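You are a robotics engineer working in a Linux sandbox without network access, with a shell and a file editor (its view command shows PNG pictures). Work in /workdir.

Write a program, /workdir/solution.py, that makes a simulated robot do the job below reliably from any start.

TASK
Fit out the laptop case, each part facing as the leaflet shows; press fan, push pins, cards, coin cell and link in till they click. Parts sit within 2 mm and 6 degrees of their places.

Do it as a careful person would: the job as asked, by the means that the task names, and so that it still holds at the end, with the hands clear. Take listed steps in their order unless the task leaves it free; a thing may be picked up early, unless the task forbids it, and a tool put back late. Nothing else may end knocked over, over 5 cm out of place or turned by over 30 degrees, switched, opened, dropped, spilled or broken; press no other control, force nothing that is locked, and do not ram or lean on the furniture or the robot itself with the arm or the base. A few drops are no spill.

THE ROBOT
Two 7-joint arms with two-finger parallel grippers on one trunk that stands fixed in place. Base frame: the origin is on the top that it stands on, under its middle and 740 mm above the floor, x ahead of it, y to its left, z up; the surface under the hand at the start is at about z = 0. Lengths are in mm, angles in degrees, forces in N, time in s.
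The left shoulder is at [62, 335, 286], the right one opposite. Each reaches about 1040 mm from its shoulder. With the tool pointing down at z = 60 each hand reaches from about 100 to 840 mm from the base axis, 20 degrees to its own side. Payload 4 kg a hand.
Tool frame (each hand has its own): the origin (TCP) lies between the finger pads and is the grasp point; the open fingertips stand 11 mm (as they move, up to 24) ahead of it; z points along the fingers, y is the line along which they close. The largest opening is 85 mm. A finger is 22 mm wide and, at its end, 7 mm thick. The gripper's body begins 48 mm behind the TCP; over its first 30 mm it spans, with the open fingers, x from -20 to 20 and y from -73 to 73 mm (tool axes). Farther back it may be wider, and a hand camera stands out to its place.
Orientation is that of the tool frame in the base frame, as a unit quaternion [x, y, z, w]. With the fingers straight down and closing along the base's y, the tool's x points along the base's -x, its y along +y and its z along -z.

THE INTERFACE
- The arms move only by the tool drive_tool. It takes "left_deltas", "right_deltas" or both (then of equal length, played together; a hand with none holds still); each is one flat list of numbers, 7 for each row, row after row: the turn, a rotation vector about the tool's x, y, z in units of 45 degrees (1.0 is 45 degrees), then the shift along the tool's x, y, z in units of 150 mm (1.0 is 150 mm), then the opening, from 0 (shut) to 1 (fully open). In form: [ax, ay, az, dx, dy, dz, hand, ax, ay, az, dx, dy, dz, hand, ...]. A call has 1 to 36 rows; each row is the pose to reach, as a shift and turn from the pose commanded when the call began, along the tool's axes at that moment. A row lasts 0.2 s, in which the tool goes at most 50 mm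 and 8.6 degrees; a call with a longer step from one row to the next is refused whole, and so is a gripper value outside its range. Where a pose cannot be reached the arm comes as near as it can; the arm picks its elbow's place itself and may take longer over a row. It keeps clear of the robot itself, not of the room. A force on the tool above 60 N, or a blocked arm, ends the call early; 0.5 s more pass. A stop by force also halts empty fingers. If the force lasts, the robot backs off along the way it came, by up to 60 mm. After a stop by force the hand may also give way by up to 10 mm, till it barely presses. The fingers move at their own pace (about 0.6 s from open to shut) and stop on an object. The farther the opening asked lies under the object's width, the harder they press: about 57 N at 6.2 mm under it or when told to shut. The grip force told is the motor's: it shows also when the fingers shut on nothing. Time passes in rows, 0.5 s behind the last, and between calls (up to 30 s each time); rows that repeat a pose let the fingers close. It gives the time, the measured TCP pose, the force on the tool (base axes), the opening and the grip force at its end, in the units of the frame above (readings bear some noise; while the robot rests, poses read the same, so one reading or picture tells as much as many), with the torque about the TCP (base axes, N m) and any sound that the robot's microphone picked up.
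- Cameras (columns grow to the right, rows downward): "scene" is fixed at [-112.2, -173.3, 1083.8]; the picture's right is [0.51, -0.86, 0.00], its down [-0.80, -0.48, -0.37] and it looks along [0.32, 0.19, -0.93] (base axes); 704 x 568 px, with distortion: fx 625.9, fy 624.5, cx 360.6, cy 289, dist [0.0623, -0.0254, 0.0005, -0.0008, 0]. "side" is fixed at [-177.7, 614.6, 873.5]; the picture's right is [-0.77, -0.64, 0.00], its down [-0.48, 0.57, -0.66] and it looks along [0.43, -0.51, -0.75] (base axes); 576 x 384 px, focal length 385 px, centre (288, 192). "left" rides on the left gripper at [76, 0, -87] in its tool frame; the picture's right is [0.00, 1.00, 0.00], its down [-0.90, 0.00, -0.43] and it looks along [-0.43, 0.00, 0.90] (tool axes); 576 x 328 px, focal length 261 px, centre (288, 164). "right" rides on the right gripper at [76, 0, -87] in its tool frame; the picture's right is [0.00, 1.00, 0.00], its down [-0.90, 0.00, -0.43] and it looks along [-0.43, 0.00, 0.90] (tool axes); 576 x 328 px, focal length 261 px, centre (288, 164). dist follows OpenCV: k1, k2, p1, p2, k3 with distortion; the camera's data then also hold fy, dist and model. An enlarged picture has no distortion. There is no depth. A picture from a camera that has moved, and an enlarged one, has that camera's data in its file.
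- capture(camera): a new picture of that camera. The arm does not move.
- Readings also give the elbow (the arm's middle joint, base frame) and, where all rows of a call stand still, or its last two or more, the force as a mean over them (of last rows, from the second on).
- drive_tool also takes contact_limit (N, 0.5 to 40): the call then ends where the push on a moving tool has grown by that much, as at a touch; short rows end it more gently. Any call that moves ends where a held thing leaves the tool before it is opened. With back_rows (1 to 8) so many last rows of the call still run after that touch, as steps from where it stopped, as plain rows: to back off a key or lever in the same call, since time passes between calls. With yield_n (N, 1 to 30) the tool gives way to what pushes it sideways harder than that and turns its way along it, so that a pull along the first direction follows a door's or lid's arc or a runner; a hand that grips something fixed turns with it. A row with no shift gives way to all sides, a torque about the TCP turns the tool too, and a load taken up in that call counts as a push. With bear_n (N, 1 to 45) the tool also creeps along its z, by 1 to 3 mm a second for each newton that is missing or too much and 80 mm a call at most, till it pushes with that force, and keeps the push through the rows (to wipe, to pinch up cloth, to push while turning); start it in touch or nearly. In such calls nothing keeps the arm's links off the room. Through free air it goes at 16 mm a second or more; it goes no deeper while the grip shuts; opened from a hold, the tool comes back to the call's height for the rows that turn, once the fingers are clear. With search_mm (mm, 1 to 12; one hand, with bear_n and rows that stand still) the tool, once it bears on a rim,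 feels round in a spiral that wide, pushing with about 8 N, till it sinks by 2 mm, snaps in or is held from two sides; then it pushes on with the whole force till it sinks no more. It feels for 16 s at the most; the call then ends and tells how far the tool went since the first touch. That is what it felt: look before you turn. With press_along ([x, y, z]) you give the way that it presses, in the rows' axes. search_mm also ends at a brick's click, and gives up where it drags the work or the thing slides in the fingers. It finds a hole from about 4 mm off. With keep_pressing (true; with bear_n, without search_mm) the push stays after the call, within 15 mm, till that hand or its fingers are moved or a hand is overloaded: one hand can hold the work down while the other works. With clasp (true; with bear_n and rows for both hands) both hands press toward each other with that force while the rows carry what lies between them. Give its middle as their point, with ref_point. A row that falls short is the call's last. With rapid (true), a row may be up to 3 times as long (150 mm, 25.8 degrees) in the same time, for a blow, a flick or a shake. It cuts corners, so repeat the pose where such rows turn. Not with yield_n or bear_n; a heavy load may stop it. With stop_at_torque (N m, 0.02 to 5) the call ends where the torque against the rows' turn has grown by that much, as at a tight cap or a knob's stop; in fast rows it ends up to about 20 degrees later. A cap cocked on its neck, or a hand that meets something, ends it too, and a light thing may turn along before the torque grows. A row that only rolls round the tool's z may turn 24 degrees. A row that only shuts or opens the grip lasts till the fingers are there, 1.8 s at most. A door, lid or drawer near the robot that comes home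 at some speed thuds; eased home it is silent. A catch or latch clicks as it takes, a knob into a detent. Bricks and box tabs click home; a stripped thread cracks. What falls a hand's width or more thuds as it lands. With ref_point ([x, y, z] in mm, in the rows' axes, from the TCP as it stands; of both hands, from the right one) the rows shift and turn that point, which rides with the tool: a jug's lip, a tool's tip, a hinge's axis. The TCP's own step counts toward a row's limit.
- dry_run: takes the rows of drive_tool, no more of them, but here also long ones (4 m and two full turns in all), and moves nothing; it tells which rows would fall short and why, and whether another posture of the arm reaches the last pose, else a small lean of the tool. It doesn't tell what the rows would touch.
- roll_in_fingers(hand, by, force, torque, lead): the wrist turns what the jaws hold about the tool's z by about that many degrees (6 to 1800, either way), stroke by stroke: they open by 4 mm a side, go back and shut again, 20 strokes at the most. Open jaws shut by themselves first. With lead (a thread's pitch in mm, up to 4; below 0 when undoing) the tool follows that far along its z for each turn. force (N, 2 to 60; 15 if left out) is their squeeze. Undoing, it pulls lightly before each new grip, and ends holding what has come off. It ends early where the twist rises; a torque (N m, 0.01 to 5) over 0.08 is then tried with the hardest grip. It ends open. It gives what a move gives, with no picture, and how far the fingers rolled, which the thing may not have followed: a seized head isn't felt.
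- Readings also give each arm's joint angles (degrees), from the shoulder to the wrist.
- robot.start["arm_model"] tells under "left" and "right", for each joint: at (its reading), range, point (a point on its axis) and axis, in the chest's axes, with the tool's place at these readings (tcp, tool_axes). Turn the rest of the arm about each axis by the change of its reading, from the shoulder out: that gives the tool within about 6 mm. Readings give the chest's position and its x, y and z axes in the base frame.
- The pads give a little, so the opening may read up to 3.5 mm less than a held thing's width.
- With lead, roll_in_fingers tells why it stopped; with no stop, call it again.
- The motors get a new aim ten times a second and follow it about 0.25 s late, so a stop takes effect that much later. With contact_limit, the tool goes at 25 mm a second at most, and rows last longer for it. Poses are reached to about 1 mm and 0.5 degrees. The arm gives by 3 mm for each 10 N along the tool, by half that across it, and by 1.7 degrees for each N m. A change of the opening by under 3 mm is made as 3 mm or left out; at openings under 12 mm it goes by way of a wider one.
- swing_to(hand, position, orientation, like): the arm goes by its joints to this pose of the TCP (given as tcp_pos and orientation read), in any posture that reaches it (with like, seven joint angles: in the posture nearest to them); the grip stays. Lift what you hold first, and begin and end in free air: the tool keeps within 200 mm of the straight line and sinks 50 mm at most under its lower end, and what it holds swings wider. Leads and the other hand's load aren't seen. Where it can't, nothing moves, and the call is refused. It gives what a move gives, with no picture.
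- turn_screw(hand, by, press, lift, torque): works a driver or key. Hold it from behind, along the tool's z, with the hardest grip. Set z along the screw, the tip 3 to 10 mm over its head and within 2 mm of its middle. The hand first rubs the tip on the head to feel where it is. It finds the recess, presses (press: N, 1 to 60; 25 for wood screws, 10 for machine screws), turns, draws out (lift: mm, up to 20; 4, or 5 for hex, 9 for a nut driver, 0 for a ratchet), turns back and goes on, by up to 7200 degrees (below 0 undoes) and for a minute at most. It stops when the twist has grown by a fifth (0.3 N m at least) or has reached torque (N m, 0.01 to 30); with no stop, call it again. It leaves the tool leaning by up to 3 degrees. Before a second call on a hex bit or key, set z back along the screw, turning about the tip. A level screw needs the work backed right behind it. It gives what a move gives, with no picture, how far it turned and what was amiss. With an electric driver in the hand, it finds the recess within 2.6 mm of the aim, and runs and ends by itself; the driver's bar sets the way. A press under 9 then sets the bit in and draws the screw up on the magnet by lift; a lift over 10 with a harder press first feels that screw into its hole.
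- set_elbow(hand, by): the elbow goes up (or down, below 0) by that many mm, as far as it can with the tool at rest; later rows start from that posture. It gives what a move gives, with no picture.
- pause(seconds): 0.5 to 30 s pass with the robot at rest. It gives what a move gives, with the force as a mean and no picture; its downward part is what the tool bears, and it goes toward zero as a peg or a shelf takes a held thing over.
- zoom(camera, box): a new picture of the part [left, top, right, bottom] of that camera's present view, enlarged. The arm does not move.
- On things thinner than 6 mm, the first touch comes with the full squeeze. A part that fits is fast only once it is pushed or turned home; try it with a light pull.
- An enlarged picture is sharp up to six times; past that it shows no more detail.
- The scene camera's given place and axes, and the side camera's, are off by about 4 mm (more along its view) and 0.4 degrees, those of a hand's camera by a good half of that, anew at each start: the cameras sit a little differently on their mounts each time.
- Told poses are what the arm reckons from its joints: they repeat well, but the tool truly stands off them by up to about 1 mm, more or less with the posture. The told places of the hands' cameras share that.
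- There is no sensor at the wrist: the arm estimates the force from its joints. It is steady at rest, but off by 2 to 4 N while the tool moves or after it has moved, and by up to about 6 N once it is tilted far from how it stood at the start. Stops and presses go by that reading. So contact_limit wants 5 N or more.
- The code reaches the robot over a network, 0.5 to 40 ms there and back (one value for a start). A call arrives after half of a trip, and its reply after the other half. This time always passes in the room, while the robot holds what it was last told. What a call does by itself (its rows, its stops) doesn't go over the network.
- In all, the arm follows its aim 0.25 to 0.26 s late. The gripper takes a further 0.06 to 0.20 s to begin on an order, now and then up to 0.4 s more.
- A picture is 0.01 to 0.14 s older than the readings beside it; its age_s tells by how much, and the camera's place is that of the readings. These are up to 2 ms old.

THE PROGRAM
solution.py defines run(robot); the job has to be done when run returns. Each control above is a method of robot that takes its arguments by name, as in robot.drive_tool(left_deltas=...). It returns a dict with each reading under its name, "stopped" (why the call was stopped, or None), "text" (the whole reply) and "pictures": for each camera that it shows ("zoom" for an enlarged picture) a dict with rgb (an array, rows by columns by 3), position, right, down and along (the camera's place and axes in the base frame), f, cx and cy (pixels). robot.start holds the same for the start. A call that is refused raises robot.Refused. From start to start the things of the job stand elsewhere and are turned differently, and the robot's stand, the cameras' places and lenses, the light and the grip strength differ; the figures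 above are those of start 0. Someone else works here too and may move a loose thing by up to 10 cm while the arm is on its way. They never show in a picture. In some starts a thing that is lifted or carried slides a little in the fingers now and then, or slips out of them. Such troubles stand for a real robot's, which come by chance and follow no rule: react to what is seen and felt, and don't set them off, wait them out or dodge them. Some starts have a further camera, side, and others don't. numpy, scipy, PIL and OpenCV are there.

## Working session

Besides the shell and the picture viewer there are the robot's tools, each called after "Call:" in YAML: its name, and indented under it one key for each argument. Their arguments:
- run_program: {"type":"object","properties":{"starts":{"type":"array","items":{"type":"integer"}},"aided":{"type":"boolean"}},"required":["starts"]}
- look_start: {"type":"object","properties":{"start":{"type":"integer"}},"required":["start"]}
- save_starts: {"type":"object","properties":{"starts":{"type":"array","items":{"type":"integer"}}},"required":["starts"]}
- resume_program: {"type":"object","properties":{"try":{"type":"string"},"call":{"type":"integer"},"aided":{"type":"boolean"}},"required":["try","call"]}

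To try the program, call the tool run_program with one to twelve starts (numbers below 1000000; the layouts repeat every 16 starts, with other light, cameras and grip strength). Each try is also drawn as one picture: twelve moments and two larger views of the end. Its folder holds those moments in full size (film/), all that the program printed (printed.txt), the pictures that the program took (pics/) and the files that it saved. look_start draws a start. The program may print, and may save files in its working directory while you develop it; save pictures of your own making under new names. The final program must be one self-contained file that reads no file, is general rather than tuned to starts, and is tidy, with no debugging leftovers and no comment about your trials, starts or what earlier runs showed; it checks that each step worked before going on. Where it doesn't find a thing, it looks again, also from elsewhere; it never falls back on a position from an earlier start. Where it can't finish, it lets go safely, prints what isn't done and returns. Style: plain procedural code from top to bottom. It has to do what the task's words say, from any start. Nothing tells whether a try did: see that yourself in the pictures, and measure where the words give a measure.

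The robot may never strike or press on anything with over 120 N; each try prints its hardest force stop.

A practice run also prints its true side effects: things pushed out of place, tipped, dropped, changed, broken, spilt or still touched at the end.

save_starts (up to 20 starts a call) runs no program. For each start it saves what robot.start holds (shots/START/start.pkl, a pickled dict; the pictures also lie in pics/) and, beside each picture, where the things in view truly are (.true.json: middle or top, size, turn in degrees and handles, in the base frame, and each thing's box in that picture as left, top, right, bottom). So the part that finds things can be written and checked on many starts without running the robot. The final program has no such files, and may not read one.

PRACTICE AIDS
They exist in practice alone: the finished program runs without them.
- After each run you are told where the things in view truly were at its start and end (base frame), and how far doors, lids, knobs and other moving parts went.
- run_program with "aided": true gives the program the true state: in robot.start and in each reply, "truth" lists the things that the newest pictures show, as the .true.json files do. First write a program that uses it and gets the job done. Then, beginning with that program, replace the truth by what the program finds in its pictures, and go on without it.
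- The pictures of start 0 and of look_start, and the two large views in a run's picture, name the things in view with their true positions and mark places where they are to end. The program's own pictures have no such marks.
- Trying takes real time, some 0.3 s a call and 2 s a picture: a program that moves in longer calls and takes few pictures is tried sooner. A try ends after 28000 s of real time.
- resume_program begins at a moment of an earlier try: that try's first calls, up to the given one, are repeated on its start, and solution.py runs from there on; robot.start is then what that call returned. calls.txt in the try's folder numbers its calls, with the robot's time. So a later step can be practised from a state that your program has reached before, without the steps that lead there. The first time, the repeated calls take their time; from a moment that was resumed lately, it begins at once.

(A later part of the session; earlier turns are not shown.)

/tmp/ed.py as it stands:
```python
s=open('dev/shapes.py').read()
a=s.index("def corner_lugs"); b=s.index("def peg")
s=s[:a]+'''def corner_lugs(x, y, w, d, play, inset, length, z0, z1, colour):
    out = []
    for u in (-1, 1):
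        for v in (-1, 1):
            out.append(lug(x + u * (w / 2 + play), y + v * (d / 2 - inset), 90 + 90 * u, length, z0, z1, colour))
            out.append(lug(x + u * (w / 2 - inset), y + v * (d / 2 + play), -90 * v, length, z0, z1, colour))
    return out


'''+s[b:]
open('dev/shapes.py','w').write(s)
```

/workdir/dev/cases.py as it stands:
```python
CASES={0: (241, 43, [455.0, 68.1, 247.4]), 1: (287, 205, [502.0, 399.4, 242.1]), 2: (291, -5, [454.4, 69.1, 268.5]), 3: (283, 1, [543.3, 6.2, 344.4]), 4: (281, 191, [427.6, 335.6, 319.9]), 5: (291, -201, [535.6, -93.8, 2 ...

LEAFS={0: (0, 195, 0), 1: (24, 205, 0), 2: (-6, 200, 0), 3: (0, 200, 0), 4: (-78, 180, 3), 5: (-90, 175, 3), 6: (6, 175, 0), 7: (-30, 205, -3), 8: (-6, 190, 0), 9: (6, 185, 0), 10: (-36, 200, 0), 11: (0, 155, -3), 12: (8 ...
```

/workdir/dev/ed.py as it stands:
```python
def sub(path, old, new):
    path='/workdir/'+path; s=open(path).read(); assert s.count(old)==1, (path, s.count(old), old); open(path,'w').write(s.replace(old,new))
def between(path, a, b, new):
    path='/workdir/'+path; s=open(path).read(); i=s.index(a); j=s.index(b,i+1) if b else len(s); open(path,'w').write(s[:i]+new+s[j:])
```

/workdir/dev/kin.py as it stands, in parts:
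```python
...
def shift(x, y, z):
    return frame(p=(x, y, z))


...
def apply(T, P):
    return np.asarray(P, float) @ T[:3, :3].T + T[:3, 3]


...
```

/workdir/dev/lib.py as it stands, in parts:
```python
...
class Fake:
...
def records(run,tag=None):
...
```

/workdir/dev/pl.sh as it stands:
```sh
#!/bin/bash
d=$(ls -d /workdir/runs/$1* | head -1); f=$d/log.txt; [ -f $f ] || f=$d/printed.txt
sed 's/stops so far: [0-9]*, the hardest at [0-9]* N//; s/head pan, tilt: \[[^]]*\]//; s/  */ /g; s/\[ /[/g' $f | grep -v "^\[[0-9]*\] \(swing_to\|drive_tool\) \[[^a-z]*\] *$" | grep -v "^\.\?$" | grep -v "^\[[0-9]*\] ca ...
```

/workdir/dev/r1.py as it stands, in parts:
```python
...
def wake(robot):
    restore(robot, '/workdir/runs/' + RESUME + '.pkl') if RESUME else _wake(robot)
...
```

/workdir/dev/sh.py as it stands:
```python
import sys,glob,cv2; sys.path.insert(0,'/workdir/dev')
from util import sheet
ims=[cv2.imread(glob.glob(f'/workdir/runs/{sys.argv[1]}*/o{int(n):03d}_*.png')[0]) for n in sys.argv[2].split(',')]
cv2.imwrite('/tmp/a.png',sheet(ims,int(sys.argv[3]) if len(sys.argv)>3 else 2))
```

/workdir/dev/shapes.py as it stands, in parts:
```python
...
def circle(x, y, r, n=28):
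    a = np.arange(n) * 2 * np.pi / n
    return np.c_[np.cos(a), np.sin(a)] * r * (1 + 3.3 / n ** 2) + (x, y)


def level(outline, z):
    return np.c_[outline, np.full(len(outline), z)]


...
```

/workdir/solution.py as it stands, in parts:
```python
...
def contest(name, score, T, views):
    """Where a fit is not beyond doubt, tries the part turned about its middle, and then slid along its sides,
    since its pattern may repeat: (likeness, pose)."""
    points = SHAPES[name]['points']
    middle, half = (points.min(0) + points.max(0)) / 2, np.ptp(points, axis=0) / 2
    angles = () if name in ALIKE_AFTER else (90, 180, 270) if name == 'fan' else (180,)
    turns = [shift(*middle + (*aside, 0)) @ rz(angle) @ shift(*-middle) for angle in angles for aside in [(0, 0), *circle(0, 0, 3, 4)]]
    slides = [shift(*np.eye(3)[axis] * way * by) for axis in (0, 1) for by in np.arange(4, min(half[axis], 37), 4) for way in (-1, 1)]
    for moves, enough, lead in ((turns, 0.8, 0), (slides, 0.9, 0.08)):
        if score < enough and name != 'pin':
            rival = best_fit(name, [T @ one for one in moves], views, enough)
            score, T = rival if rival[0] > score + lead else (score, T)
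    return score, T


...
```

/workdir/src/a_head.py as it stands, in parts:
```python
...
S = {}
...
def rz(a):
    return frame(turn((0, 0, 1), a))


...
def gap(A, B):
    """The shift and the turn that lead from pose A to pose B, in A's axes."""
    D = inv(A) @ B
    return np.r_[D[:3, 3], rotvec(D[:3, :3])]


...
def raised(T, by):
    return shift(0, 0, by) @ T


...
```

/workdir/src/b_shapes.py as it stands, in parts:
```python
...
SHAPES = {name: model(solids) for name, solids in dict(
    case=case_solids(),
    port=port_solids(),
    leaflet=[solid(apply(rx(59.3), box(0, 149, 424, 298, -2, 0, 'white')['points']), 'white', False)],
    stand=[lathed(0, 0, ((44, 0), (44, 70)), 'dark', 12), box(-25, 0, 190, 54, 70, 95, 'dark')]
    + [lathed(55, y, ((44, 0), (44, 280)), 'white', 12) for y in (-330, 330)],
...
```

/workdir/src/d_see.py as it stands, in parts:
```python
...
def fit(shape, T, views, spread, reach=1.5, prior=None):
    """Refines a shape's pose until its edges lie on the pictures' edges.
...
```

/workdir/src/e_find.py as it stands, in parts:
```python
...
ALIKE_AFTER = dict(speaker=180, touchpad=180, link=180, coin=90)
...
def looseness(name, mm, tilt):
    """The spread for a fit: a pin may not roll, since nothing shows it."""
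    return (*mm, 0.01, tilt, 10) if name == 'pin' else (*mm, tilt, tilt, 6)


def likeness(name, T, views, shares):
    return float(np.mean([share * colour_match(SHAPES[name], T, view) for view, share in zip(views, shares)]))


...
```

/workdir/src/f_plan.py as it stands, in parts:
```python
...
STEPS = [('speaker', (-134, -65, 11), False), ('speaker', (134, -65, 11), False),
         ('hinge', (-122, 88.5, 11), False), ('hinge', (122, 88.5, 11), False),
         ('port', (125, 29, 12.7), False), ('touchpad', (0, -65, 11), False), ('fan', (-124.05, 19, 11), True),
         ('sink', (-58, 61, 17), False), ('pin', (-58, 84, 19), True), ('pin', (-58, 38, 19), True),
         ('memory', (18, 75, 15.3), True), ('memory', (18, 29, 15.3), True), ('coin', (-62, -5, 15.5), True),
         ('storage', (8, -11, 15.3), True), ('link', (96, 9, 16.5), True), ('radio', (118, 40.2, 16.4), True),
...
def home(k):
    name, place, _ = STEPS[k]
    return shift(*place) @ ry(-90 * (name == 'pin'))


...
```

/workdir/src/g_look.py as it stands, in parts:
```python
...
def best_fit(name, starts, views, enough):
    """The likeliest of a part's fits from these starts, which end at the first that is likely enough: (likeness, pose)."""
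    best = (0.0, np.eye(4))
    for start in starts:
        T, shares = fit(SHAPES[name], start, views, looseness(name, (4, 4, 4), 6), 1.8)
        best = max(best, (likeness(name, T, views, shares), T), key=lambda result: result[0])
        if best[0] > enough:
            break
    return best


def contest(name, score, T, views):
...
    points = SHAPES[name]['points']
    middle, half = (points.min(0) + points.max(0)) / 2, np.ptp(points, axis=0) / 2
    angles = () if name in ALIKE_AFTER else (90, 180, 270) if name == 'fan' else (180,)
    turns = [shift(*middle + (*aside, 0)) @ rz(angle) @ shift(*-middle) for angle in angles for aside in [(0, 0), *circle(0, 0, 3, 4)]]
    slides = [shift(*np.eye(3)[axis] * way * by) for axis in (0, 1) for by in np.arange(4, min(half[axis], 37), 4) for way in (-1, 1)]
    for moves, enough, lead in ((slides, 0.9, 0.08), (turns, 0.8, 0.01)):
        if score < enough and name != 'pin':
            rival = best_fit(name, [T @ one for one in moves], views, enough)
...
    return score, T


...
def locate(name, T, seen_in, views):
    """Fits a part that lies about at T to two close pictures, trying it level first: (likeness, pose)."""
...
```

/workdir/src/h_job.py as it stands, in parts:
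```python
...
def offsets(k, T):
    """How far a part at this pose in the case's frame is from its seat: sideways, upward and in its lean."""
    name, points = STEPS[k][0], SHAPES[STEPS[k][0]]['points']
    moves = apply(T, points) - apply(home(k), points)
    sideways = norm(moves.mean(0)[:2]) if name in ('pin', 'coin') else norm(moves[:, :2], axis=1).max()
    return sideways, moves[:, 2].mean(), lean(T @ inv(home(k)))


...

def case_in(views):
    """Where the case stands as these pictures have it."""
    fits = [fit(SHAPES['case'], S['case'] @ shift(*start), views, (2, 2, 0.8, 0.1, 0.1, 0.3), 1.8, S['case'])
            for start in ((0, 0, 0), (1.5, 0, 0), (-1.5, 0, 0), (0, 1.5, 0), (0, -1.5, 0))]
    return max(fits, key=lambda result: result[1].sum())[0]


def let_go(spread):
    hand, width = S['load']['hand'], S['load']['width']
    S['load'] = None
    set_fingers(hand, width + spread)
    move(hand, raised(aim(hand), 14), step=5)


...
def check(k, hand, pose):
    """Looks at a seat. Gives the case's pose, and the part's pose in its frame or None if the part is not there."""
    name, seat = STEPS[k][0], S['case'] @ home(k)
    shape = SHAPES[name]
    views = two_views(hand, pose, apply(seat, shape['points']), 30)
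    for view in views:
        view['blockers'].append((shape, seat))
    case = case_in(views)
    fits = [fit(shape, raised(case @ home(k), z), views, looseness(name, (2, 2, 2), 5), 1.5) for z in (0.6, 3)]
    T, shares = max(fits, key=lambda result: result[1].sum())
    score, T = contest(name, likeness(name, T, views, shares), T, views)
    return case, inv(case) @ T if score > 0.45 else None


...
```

```bash
cd /workdir; python3 - <<'EOF'
exec(open('/workdir/dev/ed.py').read())
sub('src/g_look.py','''    """Where a fit is not beyond doubt, tries the part turned about its middle, and then slid along its sides,
    since its pattern may repeat: (likeness, pose)."""''','''    """Where a fit is not beyond doubt, tries the part slid along its sides, since its pattern may repeat,
    and turned about its middle, until nothing is likelier: (likeness, pose)."""''')
sub('src/g_look.py','''in ((turns, 0.8, 0), (slides, 0.9, 0.08)):''','''in ((slides, 0.9, 0.08), (turns, 0.8, 0.01)):''')
sub('src/g_look.py','''            score, T = rival if rival[0] > score + lead else (score, T)
''','''            if rival[0] > score + lead:
                return contest(name, *rival, views)
''')
EOF
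cat > dev/v26.py <<'EOF'
exec(open('/workdir/dev/lib.py').read())
wake(Fake(0)); rng=np.random.default_rng(1)
PITCH=dict(memory=[(16,0),(-16,0)],port=[(0,26.4),(0,-26.4)],touchpad=[(18,0),(0,8)],link=[(29,0),(-12,0)],hinge=[(13,0),(-13,0)],storage=[(12,0),(-12,0)],battery=[(14,0),(-20,0)],sink=[(12,0),(0,12)],speaker=[(0,8),(0,-12)],fan=[(5,0),(0,-8)],radio=[(0,5),(4,0)],coin=[(4,0),(0,8)])
def err(name,T,U):
    P=SHAPES[name]['points']; per=ALIKE_AFTER.get(name,360)
    return min(norm((apply(T,P)-apply(U@rz(a),P))[:,:2],axis=1).max() for a in range(0,360,per))
for run in sys.argv[1:]:
  for r in records(run,['locate','check']):
    S['white']=r['white']; V=r['views']
    if r['tag']=='locate':
        name=r['name']; s0,T=r['r']
        if name=='pin' or s0<.5: continue
        out=[]
        for d,a in zip(PITCH[name],(0,180)):
            s,U=locate(name,T@shift(*d,0)@rz(a),dict(T=r['seen']),V); e=err(name,T,U); out.append(f"{s:.2f}"+(f' WRONG{e:.0f}' if e>2 else ''))
    else:
        name=STEPS[r['k']][0]
        if name=='pin' or r['r'][1] is None: continue
        T=r['r'][0]@r['r'][1]; out=[]; s0=likeness(name,T,V,fit(SHAPES[name],T,V,[1e-3]*6,.3)[1])
        P=SHAPES[name]['points']; m=(P.min(0)+P.max(0))/2
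        for D in [shift(*d,0) for d in PITCH[name]]+([] if name in ALIKE_AFTER else [shift(*m)@rz(180)@shift(*-m)]):
            seat=T@D; U,sh=fit(SHAPES[name],seat,V,looseness(name,(2,2,2),5),1.5); s1=likeness(name,U,V,sh)
            s,U=contest(name,s1,U,V); fooled=s>.45 and err(name,U,seat)<1.8
            out.append(f"{s1:.2f}>{s:.2f}"+(' FOOLED' if fooled else '' if err(name,U,T)<2 else ' lost'))
    print(run,r['tag'],r['n'],name,f'{s0:.2f}',out,flush=True)
EOF
(OMP_NUM_THREADS=1 python3 dev/v26.py 038_start120 > /tmp/o1.txt 2>&1 &  OMP_NUM_THREADS=1 python3 dev/v26.py 038_start61 > /tmp/o2.txt 2>&1; wait); cat /tmp/o1.txt /tmp/o2.txt | wc -l; grep -h 'WRONG\|FOOLED\|lost\|Error' /tmp/o1.txt /tmp/o2.txt
```

```text
123
038_start120 check 7 speaker 0.51 ['0.49>0.91 lost', '0.29>0.91 lost']
038_start120 check 151 memory 0.85 ['0.62>0.85', '0.83>0.83 FOOLED', '0.34>0.86']
038_start120 check 188 storage 0.51 ['0.30>0.51', '0.31>0.52', '0.23>0.85 lost']
038_start120 locate 190 storage 0.90 ['0.89 WRONG4', '0.90 WRONG4']
038_start120 check 201 storage 0.89 ['0.29>0.88', '0.37>0.89', '0.33>0.78 lost']
038_start120 check 210 link 0.83 ['0.18>0.18 lost', '0.21>0.84']
038_start120 check 213 link 0.86 ['0.19>0.19 lost', '0.22>0.85']
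038_start120 check 216 link 0.87 ['0.17>0.17 lost', '0.22>0.88']
038_start120 check 219 link 0.88 ['0.16>0.16 lost', '0.21>0.88']
038_start120 check 226 link 0.81 ['0.17>0.17 lost', '0.18>0.78']
038_start120 check 240 battery 0.94 ['0.78>0.94', '0.64>0.94', '0.42>0.70 lost']
038_start61 check 72 fan 0.64 ['0.48>0.88 lost', '0.22>0.89 lost', '0.39>0.89 lost']
038_start61 check 179 memory 0.95 ['0.72>0.95', '0.94>0.94 FOOLED', '0.41>0.95']
038_start61 check 218 storage 0.90 ['0.35>0.91', '0.34>0.91', '0.40>0.54 lost']
038_start61 check 227 storage 0.89 ['0.34>0.88', '0.31>0.88', '0.33>0.57 lost']
038_start61 check 236 link 0.85 ['0.18>0.18 lost', '0.20>0.85']
038_start61 check 239 link 0.87 ['0.19>0.19 lost', '0.22>0.87']
038_start61 check 242 link 0.86 ['0.17>0.17 lost', '0.20>0.84']
038_start61 check 245 link 0.90 ['0.20>0.20 lost', '0.22>0.89']
038_start61 check 252 link 0.83 ['0.26>0.26 lost', '0.19>0.82']
038_start61 check 261 radio 0.74 ['0.37>0.76', '0.48>0.48 lost', '0.38>0.75']
038_start61 check 268 battery 0.92 ['0.77>0.91', '0.66>0.91', '0.42>0.70 lost']
```

```bash
cd /workdir; python3 dev/sh.py 038_start61 71,72,15,16 2; bash dev/pl.sh 038_start61 200 | sed -n '/====== 6/,/====== 7/p' | head -30
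```

```text
[697] ====== 6 fan
[734] locate 65 fan 0.92 [242.1 58.5 14.1] yaw -95 lean 0.5 moved 3 TRUE(242,57,18 yaw -95 tilt 0 z[13, 22])
[734] PLAN right tilt 0 cost 0.16 (0, 0, True) rise 0.0 spread 8.0 
[738] lower short -0.12 lat [0.14 0.14] F [-0.3, -1.0, 1.9] False
[741] picked 51.9 16.9
[745] inhand 66 fan [0.17 0.09 0.37 0.13 -0.12 -0.02] [0.85]
[746] inhand 68 fan [0.16 0.02 0.13 0.13 -0.26 -0.07] [0.87]
[749] lower short -0.17 lat [0.07 -0.26] F [0.4, -0.2, 1.1] False
[758] CHECK 72 [2.97 1.49 6.26] [0.6 0.71] TRUE(303,-76,17 yaw -90 tilt 0 z[12, 21])
[758] failed: the part is not home
[766] refused right [-33.4 -2.2 11.2 102.3 0. 80. -45.1] -> [-90. -16. 0. 92. 0. 104. 0.] [271. -536. 341.] [60. -520. 456.] other [-9.8 -16. 0.7 92.1 0. 103.8 0.4]
[778] locate 74 fan 0.91 [303.5 -75.8 13.2] yaw -90 lean 0.5 moved 1 TRUE(303,-76,17 yaw -90 tilt 0 z[12, 21])
[778] PLAN left tilt 0 cost 0.3 (0, 0, True) rise 0.3 spread 8.0 
[782] lower short -0.0 lat [-0.19 -0.11] F [0.0, 0.1, 0.2] False
[785] picked 51.9 16.0
[788] inhand 75 fan [-0.21 0.04 -0.23 0.22 -0.47 -0.12] [0.79]
[789] inhand 77 fan [-0.09 0.08 -0.12 0.15 0.03 -0.15] [0.87]
[792] lower short -0.04 lat [0.08 -0.36] F [-0.1, 0.0, -1.7] False
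[800] CHECK 81 [0.41 1.92 0.96] [0.87 0.92] TRUE(303,-76,17 yaw -90 tilt 0 z[12, 21])
[806] lower short 0.12 lat [-0.1 -0.44] F [-0.6, 0.0, -1.3] False
[806] DROP weak press
[807] press left False
[812] CHECK 84 [0.26 1.95 1.02] [0.89 0.89] TRUE(303,-76,17 yaw -90 tilt 0 z[12, 21])
[819] lower short 0.0 lat [-0.07 0.02] F [1.5, -1.2, 0.6] False
[819] DROP weak press
[820] press left False
[825] CHECK 87 [0.39 1.86 1.06] [0.91 0.89] TRUE(303,-76,17 yaw -90 tilt 0 z[12, 21])
[832] lower short 0.37 lat [0.06 -0.08] F [0.5, 0.9, -0.3] False
[832] DROP weak press
[833] press left False
```

View /tmp/a.png

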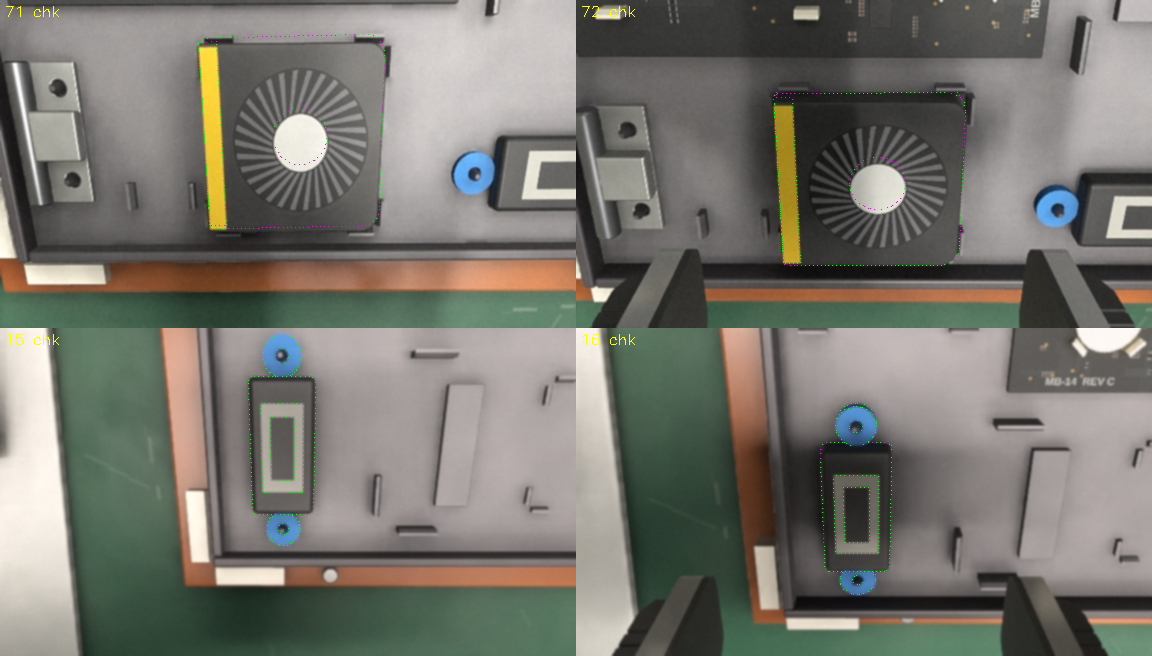

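```bash
cd /workdir; cat > dev/v27.py <<'EOF'
exec(open('/workdir/dev/lib.py').read())
wake(Fake(0))
for run in sys.argv[1:]:
  R=records(run,['check','case'])
  for r in R:
    if r['tag']!='check': continue
    S['white']=r['white']; V=r['views']; k=r['k']; name=STEPS[k][0]; case=r['r'][0]; out=[]
    for z in (0.6,1.8,3):
        T,sh=fit(SHAPES[name],raised(case@home(k),z),V,looseness(name,(2,2,2),5),1.5); out.append((round(float(sh.mean()),2),np.array(offsets(k,inv(case)@T)).round(1)))
    if out[1][0]>max(out[0][0],out[2][0])+.03: print(run,r['n'],name,out)
EOF
python3 dev/v27.py 038_start120 038_start61;  python3 dev/sh.py 038_start120 150,151,189,190 2; bash dev/pl.sh 038_start120 200 | sed -n '/====== 13/,/====== 14/p' | head -30
```

```text
[1422] ====== 13 storage
[1444] locate 183 storage 0.79 [230.2 -481.8 12.5] yaw -111 lean 0.1 moved 1 TRUE(230,-483,15 yaw -111 tilt 0 z[13, 17])
[1444] PLAN right tilt 15 cost 4.29 (1, 0, True) rise 0.0 spread 8.0 
[1452] lower short 0.25 lat [0.15 0.21] F [0.2, -1.4, 0.8] False
[1455] picked 80.0 17.8
[1461] inhand 184 storage [0.1 -1.21 0.19 0.69 0.76 0.36] [0.69]
[1462] DROP misplace (6, 0, 0)
[1466] lower short 1.85 lat [0.37 0.15] F [-1.2, -2.2, 5.9] False
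[1476] RIVAL storage 0.25 -> 0.51 [-19.8 0.9 1.6 3.5 1.5 178.8]
[1476] CHECK 188 [103.38 -0.13 2.27] [0.71 0.61] TRUE(275,-214,19 yaw -91 tilt 2 z[16, 22])
[1476] failed: the part is not home
[1496] locate 190 storage 0.9 [276.5 -209.9 10.7] yaw -91 lean 0.3 moved 21 TRUE(275,-214,19 yaw -91 tilt 2 z[16, 22])
[1509] locate 192 storage 0.9 [275.5 -213.5 17.4] yaw -91 lean 2.0 moved 4 TRUE(275,-214,19 yaw -91 tilt 2 z[16, 22])
[1521] locate 194 storage 0.87 [275.6 -214. 17.3] yaw -91 lean 2.0 moved 1 TRUE(275,-214,19 yaw -91 tilt 2 z[16, 22])
[1521] PLAN left tilt 0 cost 0.07 (0, 0, True) rise 0.0 spread 8.0 
[1526] lower short -0.37 lat [-0.24 0.27] F [3.4, -0.3, 0.5] False
[1529] picked 22.0 18.5
[1531] inhand 195 storage [-0.27 -0.04 0.11 0.06 -2.32 -0.03] [0.88]
[1533] inhand 197 storage [0.03 0.03 0.04 0.09 0.06 0.01] [0.85]
[1536] lower short 0.62 lat [-0.05 -0.33] F [4.0, -1.4, 2.3] False
[1544] CHECK 201 [0.39 2.08 0.68] [0.96 0.88] TRUE(273,-208,19 yaw -90 tilt 0 z[17, 20])
[1550] lower short -0.39 lat [0.18 -0.51] F [0.5, -1.8, 0.9] False
[1559] drive_tool [274.06 -208.31 41.89] [0.6, 3.4, 24.4] heard: snap
[1562] press left True [2 -1 7]@[0.3 -0.8 -0.8] [1 2 18]@[0.5 -0.7 -1.1] [1 3 21]@[0.5 -0.7 -1.2] [1 3 24]@[0.4 -0.5 -2.3]SNAP
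[1562] ====== 14 link
```

View /tmp/a.png

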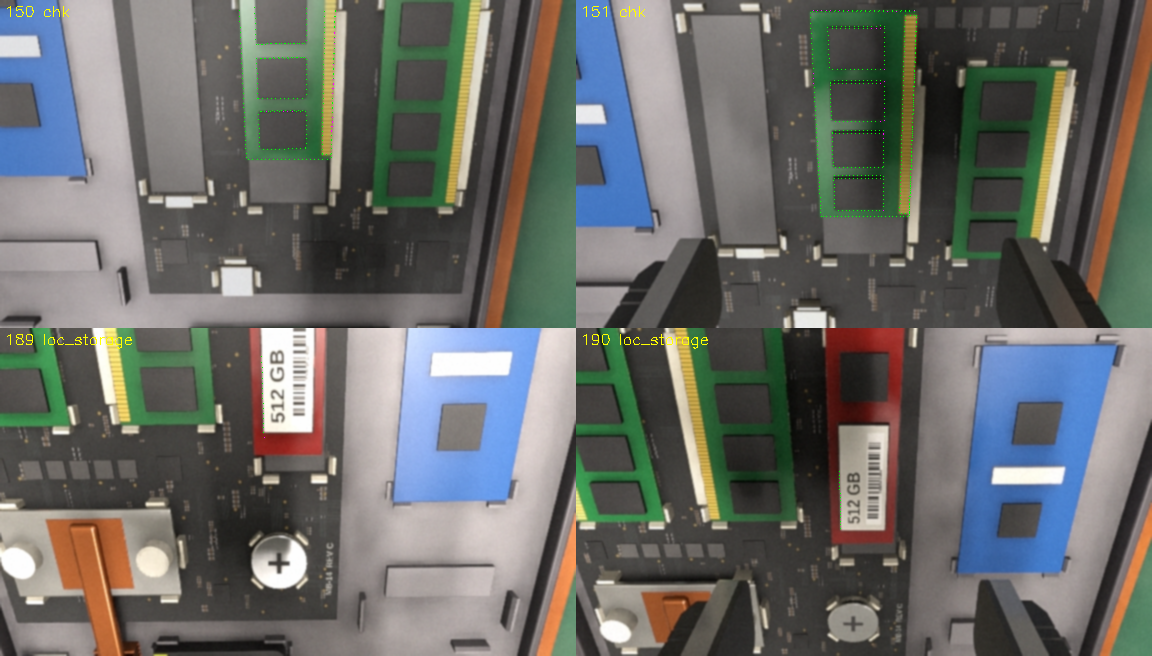

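```bash
cd /workdir; python3 - <<'EOF'
exec(open('/workdir/dev/ed.py').read())
sub('src/g_look.py','''which end at the first that is likely enough: (likeness, pose)."""
    best = (0.0, np.eye(4))
''','''which end at the first that is likely enough: (likeness, pose).
    A loose part lies on top, so only the fingers may hide its edges."""
    best, views = (0.0, np.eye(4)), [dict(view, blockers=view['blockers'][:1]) for view in views]
''')
EOF
cat > dev/v28.py <<'EOF'
exec(open('/workdir/dev/lib.py').read())
wake(Fake(0))
for run in sys.argv[1:]:
  for r in records(run,['locate']):
    S['white']=r['white']; V=r['views']; name=r['name']; s0,T=r['r']
    if name=='pin': continue
    s,U=locate(name,r['T'],dict(T=r['seen']),V)
    if abs(s-s0)>.04 or norm(gap(T,U))>1.5: print(run,r['n'],name,f'{s0:.2f} -> {s:.2f}',gap(T,U),flush=True)
EOF
python3 dev/v28.py 038_start120 038_start61 026_start18 031_start28 023_start18 2>&1 | tail -30
cat > /tmp/t.py <<'EOF'
exec(open('/workdir/dev/lib.py').read())
wake(Fake(0))
r=[r for r in records('038_start61',['check']) if r['n']==72][0]
S['white']=r['white']; V=r['views']; k=6; name='fan'; case=r['r'][0]
for z in (0.6,1.8,3):
    T,sh=fit(SHAPES[name],raised(case@home(k),z),V,looseness(name,(2,2,2),5),1.5); s=likeness(name,T,V,sh); s2,U=contest(name,s,T,V); print(z,sh,s,np.array(offsets(k,inv(case)@T)),s2,np.array(offsets(k,inv(case)@U)))
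print(gap(records('038_start61',['case'])[0]['case'],case))
EOF
python3 /tmp/t.py
```

```text
038_start120 82 sink 0.78 -> 0.81 [ 0.18  0.02 -0.57 -0.01 -1.94 -0.06]
038_start120 176 coin 0.95 -> 0.86 [-0.22  0.01 -0.58  0.15  4.03 -0.14]
038_start120 190 storage 0.90 -> 0.89 [ 3.99 -0.4   7.7   0.51 -2.6  -0.17]
038_start120 221 link 0.75 -> 0.74 [  0.06  -0.03   0.08   0.78   0.62 179.99]
0.6 [0.6  0.68] 0.62488308986189 [2.97 1.5  6.23] 0.62488308986189 [2.97 1.5  6.23]
1.8 [0.63 0.62] 0.6087778101093984 [2.74 1.81 3.94] 0.6087778101093984 [2.74 1.81 3.94]
3 [0.63 0.62] 0.6086273719027446 [2.6  2.05 2.6 ] 0.6086273719027446 [2.6  2.05 2.6 ]
[-0.08 -1.42  0.71  0.04  0.02  0.17]
```

```bash
cd /workdir; cat > dev/v27.py <<'EOF'
exec(open('/workdir/dev/lib.py').read())
wake(Fake(0))
for run in sys.argv[1:]:
  for r in records(run,['check']):
    S['white']=r['white']; V=r['views']; k=r['k']; name=STEPS[k][0]; case=r['r'][0]; out=[]
    for st in [(0,0,.6),(0,0,3),*level(circle(0,0,1.2,4),1.8)]:
        T,sh=fit(SHAPES[name],shift(*st)@case@home(k),V,looseness(name,(2,2,2),5),1.5); out.append((round(float(sh.mean()),2),np.array(offsets(k,inv(case)@T)).round(1)))
    a,b=max(out[:2],key=lambda o:o[0]),max(out,key=lambda o:o[0])
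    if b[0]>a[0]+.01 or np.abs(a[1]-b[1]).max()>.6: print(run,r['n'],name,a,b)
EOF
python3 dev/v27.py 038_start120 038_start61
```

```text
038_start120 7 speaker (0.26, array([0.6, 0.4, 1.7])) (0.27, array([3.1, 1.1, 3.5]))
038_start120 103 pin (0.86, array([0.4, 1.9, 0.8])) (0.87, array([0.5, 1.9, 1.5]))
038_start120 188 storage (0.41, array([2.1, 1.2, 5. ])) (0.6, array([1.9, 1.6, 2.9]))
038_start61 38 hinge (0.79, array([0.2, 0. , 0.9])) (0.83, array([ 0.2, -0.1,  1.4]))
038_start61 72 fan (0.64, array([3. , 1.5, 6.2])) (0.9, array([3.2, 1.6, 0.8]))
038_start61 147 pin (0.9, array([0.1, 2.1, 0.3])) (0.92, array([0.1, 1.9, 0.8]))
038_start61 218 storage (0.64, array([0.7, 2. , 0.6])) (0.68, array([2.5, 2.5, 0.7]))
038_start61 252 link (0.86, array([0.6, 1.7, 3.4])) (0.88, array([0.3, 1.6, 0.8]))
038_start61 261 radio (0.76, array([0.4, 1.1, 2.4])) (0.77, array([0.6, 0.8, 0.9]))
```

```bash
cd /workdir; sed -n '/====== 6/,/====== 7/p' runs/038_start61/log.txt | grep ' case ' | cut -c1-120; for r in 038_start61 038_start120 034_start36 034_start26; do grep ' case \[' runs/$r/log.txt | grep -v leaflet | python3 -c "
import sys,re,numpy as np
A=np.array([[float(x) for x in re.findall(r'\[([^\]]*)\]',l)[1].split()][:3] for l in sys.stdin]); print(len(A),np.percentile(A,[0,5,50,95,100],axis=0).T.round(1).tolist())"; done; python3 dev/sh.py 038_start61 70,79 2
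```

```text
[745] case [-3.25 -1.51  0.95  0.04  0.04  0.16] [0.86]
[746] case [-3.52 -1.43  1.13  0.04  0.07  0.13] [0.86]
[758] case [-0.08 -1.42  0.71  0.04  0.02  0.17] [0.35 0.37]
[788] case [-2.98 -1.44  0.63  0.03  0.02  0.04] [0.82]
[789] case [-2.88 -1.3   0.64  0.04 -0.01  0.07] [0.82]
[800] case [-2.7  -1.06  0.57  0.   -0.    0.1 ] [0.78 0.77]
[812] case [-2.67 -1.37  0.83  0.01  0.    0.1 ] [0.75 0.75]
[825] case [-2.68 -1.    0.41  0.01  0.02  0.11] [0.76 0.78]
[838] case [-2.8  -0.91  0.59 -0.    0.    0.12] [0.71 0.76]
[855] case [-2.71 -1.11  0.46  0.03  0.01  0.07] [0.75]
[857] case [-2.8  -1.33  0.75  0.03  0.02  0.08] [0.79]
[867] case [-2.63 -1.05  0.62  0.02 -0.03  0.1 ] [0.72 0.74]
82 [[-3.8, -3.2, -2.4, -1.4, -0.1], [-3.3, -2.1, -1.2, -0.5, 0.1], [-3.8, -0.1, 0.7, 1.1, 1.3]]
72 [[-2.5, -2.0, -1.4, -0.3, 0.1], [-1.5, -1.3, -0.2, 0.4, 1.3], [-0.6, -0.4, 0.2, 1.0, 1.2]]
40 [[-3.2, -2.7, -1.9, -1.3, -1.0], [-1.4, -0.9, -0.3, 0.5, 0.5], [-0.3, -0.2, 0.4, 0.9, 1.4]]
43 [[-1.4, -1.1, -0.3, 0.7, 0.8], [-1.0, -0.9, -0.4, 0.3, 0.4], [0.0, 0.2, 0.6, 1.0, 1.1]]
```

View /tmp/a.png

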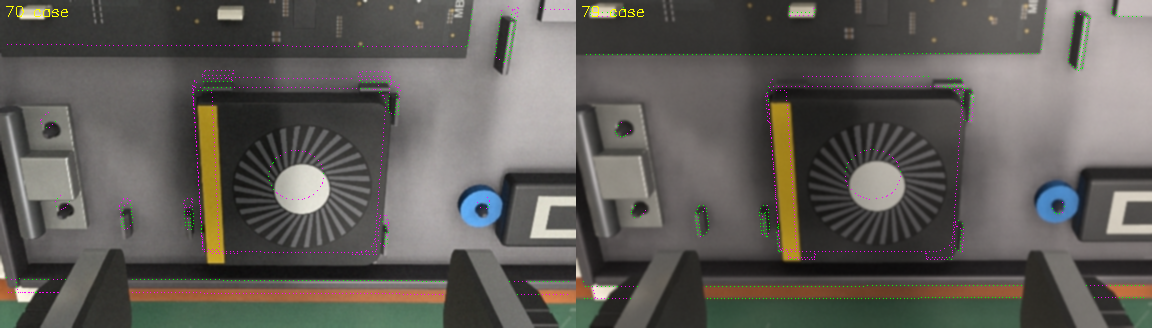

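```bash
cd /workdir; python3 - <<'EOF'
import re,glob,numpy as np
n=0;allsh=[]
for f in sorted(glob.glob('runs/03[048]_*/log.txt')):
    step=''
    for l in open(f):
        if '======' in l: step=l.split('======')[1].strip()
        if ' case [' in l and 'leaflet' not in l:
            g=re.findall(r'\[([^\]]*)\]',l); sh=np.array(g[2].split(),float); n+=1; allsh.append(sh.mean())
            if sh.mean()<.56: print(f[5:-8],step,re.sub(' +',' ',l.strip()))
print(n,np.percentile(allsh,[1,5,25,50,95]))
EOF
```

```text
030_start38 15 radio [2040] case [ 1.1 2.24 1.91 0.04 -0.11 -0.22] [0.5]
030_start45 3 hinge [349] case [-0.2 1.31 0.98 0.01 -0.08 -0.42] [0.54]
030_start45 14 link [1111] case [ 1.47 -1.21 1.53 0. -0.02 0.15] [0.42 0.68]
034_start36 15 radio [1755] case [-2.17 0.05 1.36 0.03 -0.09 -0.04] [0.5 0.51]
038_start61 0 speaker [192] case [-2.84 -0.52 0.72 -0.01 0.03 -0.06] [0.49]
038_start61 0 speaker [194] case [-2.71 0.08 0.89 -0.02 0.03 -0.13] [0.54]
038_start61 0 speaker [208] case [-0.37 -3.16 -3.76 0.09 -0.09 0.06] [0.6 0.43]
038_start61 1 speaker [299] case [-2.56 -3.34 -0.67 -0.02 0.04 0.09] [0.49]
038_start61 6 fan [758] case [-0.08 -1.42 0.71 0.04 0.02 0.17] [0.35 0.37]
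700 [0.54   0.6695 0.765  0.81   0.92  ]
```

```bash
cd /workdir; python3 - <<'EOF'
s=open('src/h_job.py').read()
a=s.index('def case_in('); b=s.index('def let_go(')
s=s[:a]+'''def case_in(views):
    """Where the case stands as these pictures have it, sought ever wider. A clear answer also corrects its known place."""
    share, T = 0.0, S['case']
    for asides in ([(0, 0), *circle(0, 0, 1.25, 4)], circle(0, 0, 3, 8), circle(0, 0, 4.5, 12)):
        fits = [fit(SHAPES['case'], S['case'] @ shift(*aside, 0), views, (2, 2, 0.8, 0.1, 0.1, 0.3), 1.8, S['case']) for aside in asides]
        share, T = max([(share, T)] + [(shares.mean(), U) for U, shares in fits], key=lambda result: result[0])
        if share > 0.68:
            S['case'] = shift(*(T - S['case'])[:2, 3] / 2, 0) @ S['case']
            break
    return T


'''+s[b:]
open('src/h_job.py','w').write(s)
exec(open('/workdir/dev/ed.py').read())
sub('src/h_job.py','''    fits = [fit(shape, raised(case @ home(k), z), views, looseness(name, (2, 2, 2), 5), 1.5) for z in (0.6, 3)]''',
'''    fits = [fit(shape, shift(*start) @ case @ home(k), views, looseness(name, (2, 2, 2), 5), 1.5)
            for start in [(0, 0, 0.6), (0, 0, 3), *level(circle(0, 0, 1.2, 4), 1.8)]]''')
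EOF
cat > dev/v29.py <<'EOF'
exec(open('/workdir/dev/lib.py').read())
wake(Fake(0))
for run in sys.argv[1:]:
  R=records(run,['case']); S['case']=first=R[0]['case']; ts=[]
  for r in R:
    V=r['views']; t0=time.time(); T=case_in(V); ts.append(time.time()-t0)
    sh=lambda U: fit(SHAPES['case'],U,V,[1e-3]*6,.3)[1].mean()
    if norm(gap(T,r['r'])[:3])>.6: print(run,r['n'],f"{sh(r['r']):.2f} -> {sh(T):.2f}",gap(first,r['r'])[:3],gap(first,T)[:3],'known',gap(first,S['case'])[:3],flush=True)
  print(len(R),np.percentile(ts,[50,90,100]))
EOF
(OMP_NUM_THREADS=1 python3 dev/v29.py 038_start120 > /tmp/o1.txt 2>&1 &  OMP_NUM_THREADS=1 python3 dev/v29.py 038_start61 > /tmp/o2.txt 2>&1; wait); cat /tmp/o1.txt /tmp/o2.txt
```

```text
038_start120 41 0.77 -> 0.72 [-1.68 -0.52  0.23] [-1.21 -1.58 -0.81] known [-1.23 -1.29  0.  ]
038_start120 84 0.67 -> 0.69 [ 0.01  0.23 -0.03] [ 0.65 -0.5  -0.48] known [-1.25 -0.06  0.  ]
72 [0.74 1.55 3.64]
038_start61 4 0.49 -> 0.81 [-2.84 -0.52  0.72] [-2.85 -2.12  0.68] known [-1.43 -1.06  0.  ]
038_start61 6 0.54 -> 0.82 [-2.71  0.08  0.89] [-2.75 -2.19  0.79] known [-2.09 -1.63  0.  ]
038_start61 7 0.51 -> 0.76 [-0.37 -3.16 -3.76] [-2.66 -2.89  0.66] known [-2.38 -2.26  0.  ]
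038_start61 13 0.67 -> 0.77 [-1.99 -2.57 -0.02] [-2.43 -2.15  0.6 ] known [-2.4 -2.2  0. ]
038_start61 14 0.66 -> 0.74 [-2.5  -1.26  0.45] [-2.25 -2.47  0.39] known [-2.33 -2.34  0.  ]
038_start61 20 0.50 -> 0.83 [-2.56 -3.34 -0.67] [-2.99 -2.52  0.55] known [-2.66 -2.43  0.  ]
038_start61 70 0.36 -> 0.77 [-0.08 -1.42  0.71] [-3.41 -1.32  0.71] known [-3.31 -1.44  0.  ]
82 [0.65 0.88 0.96]
```

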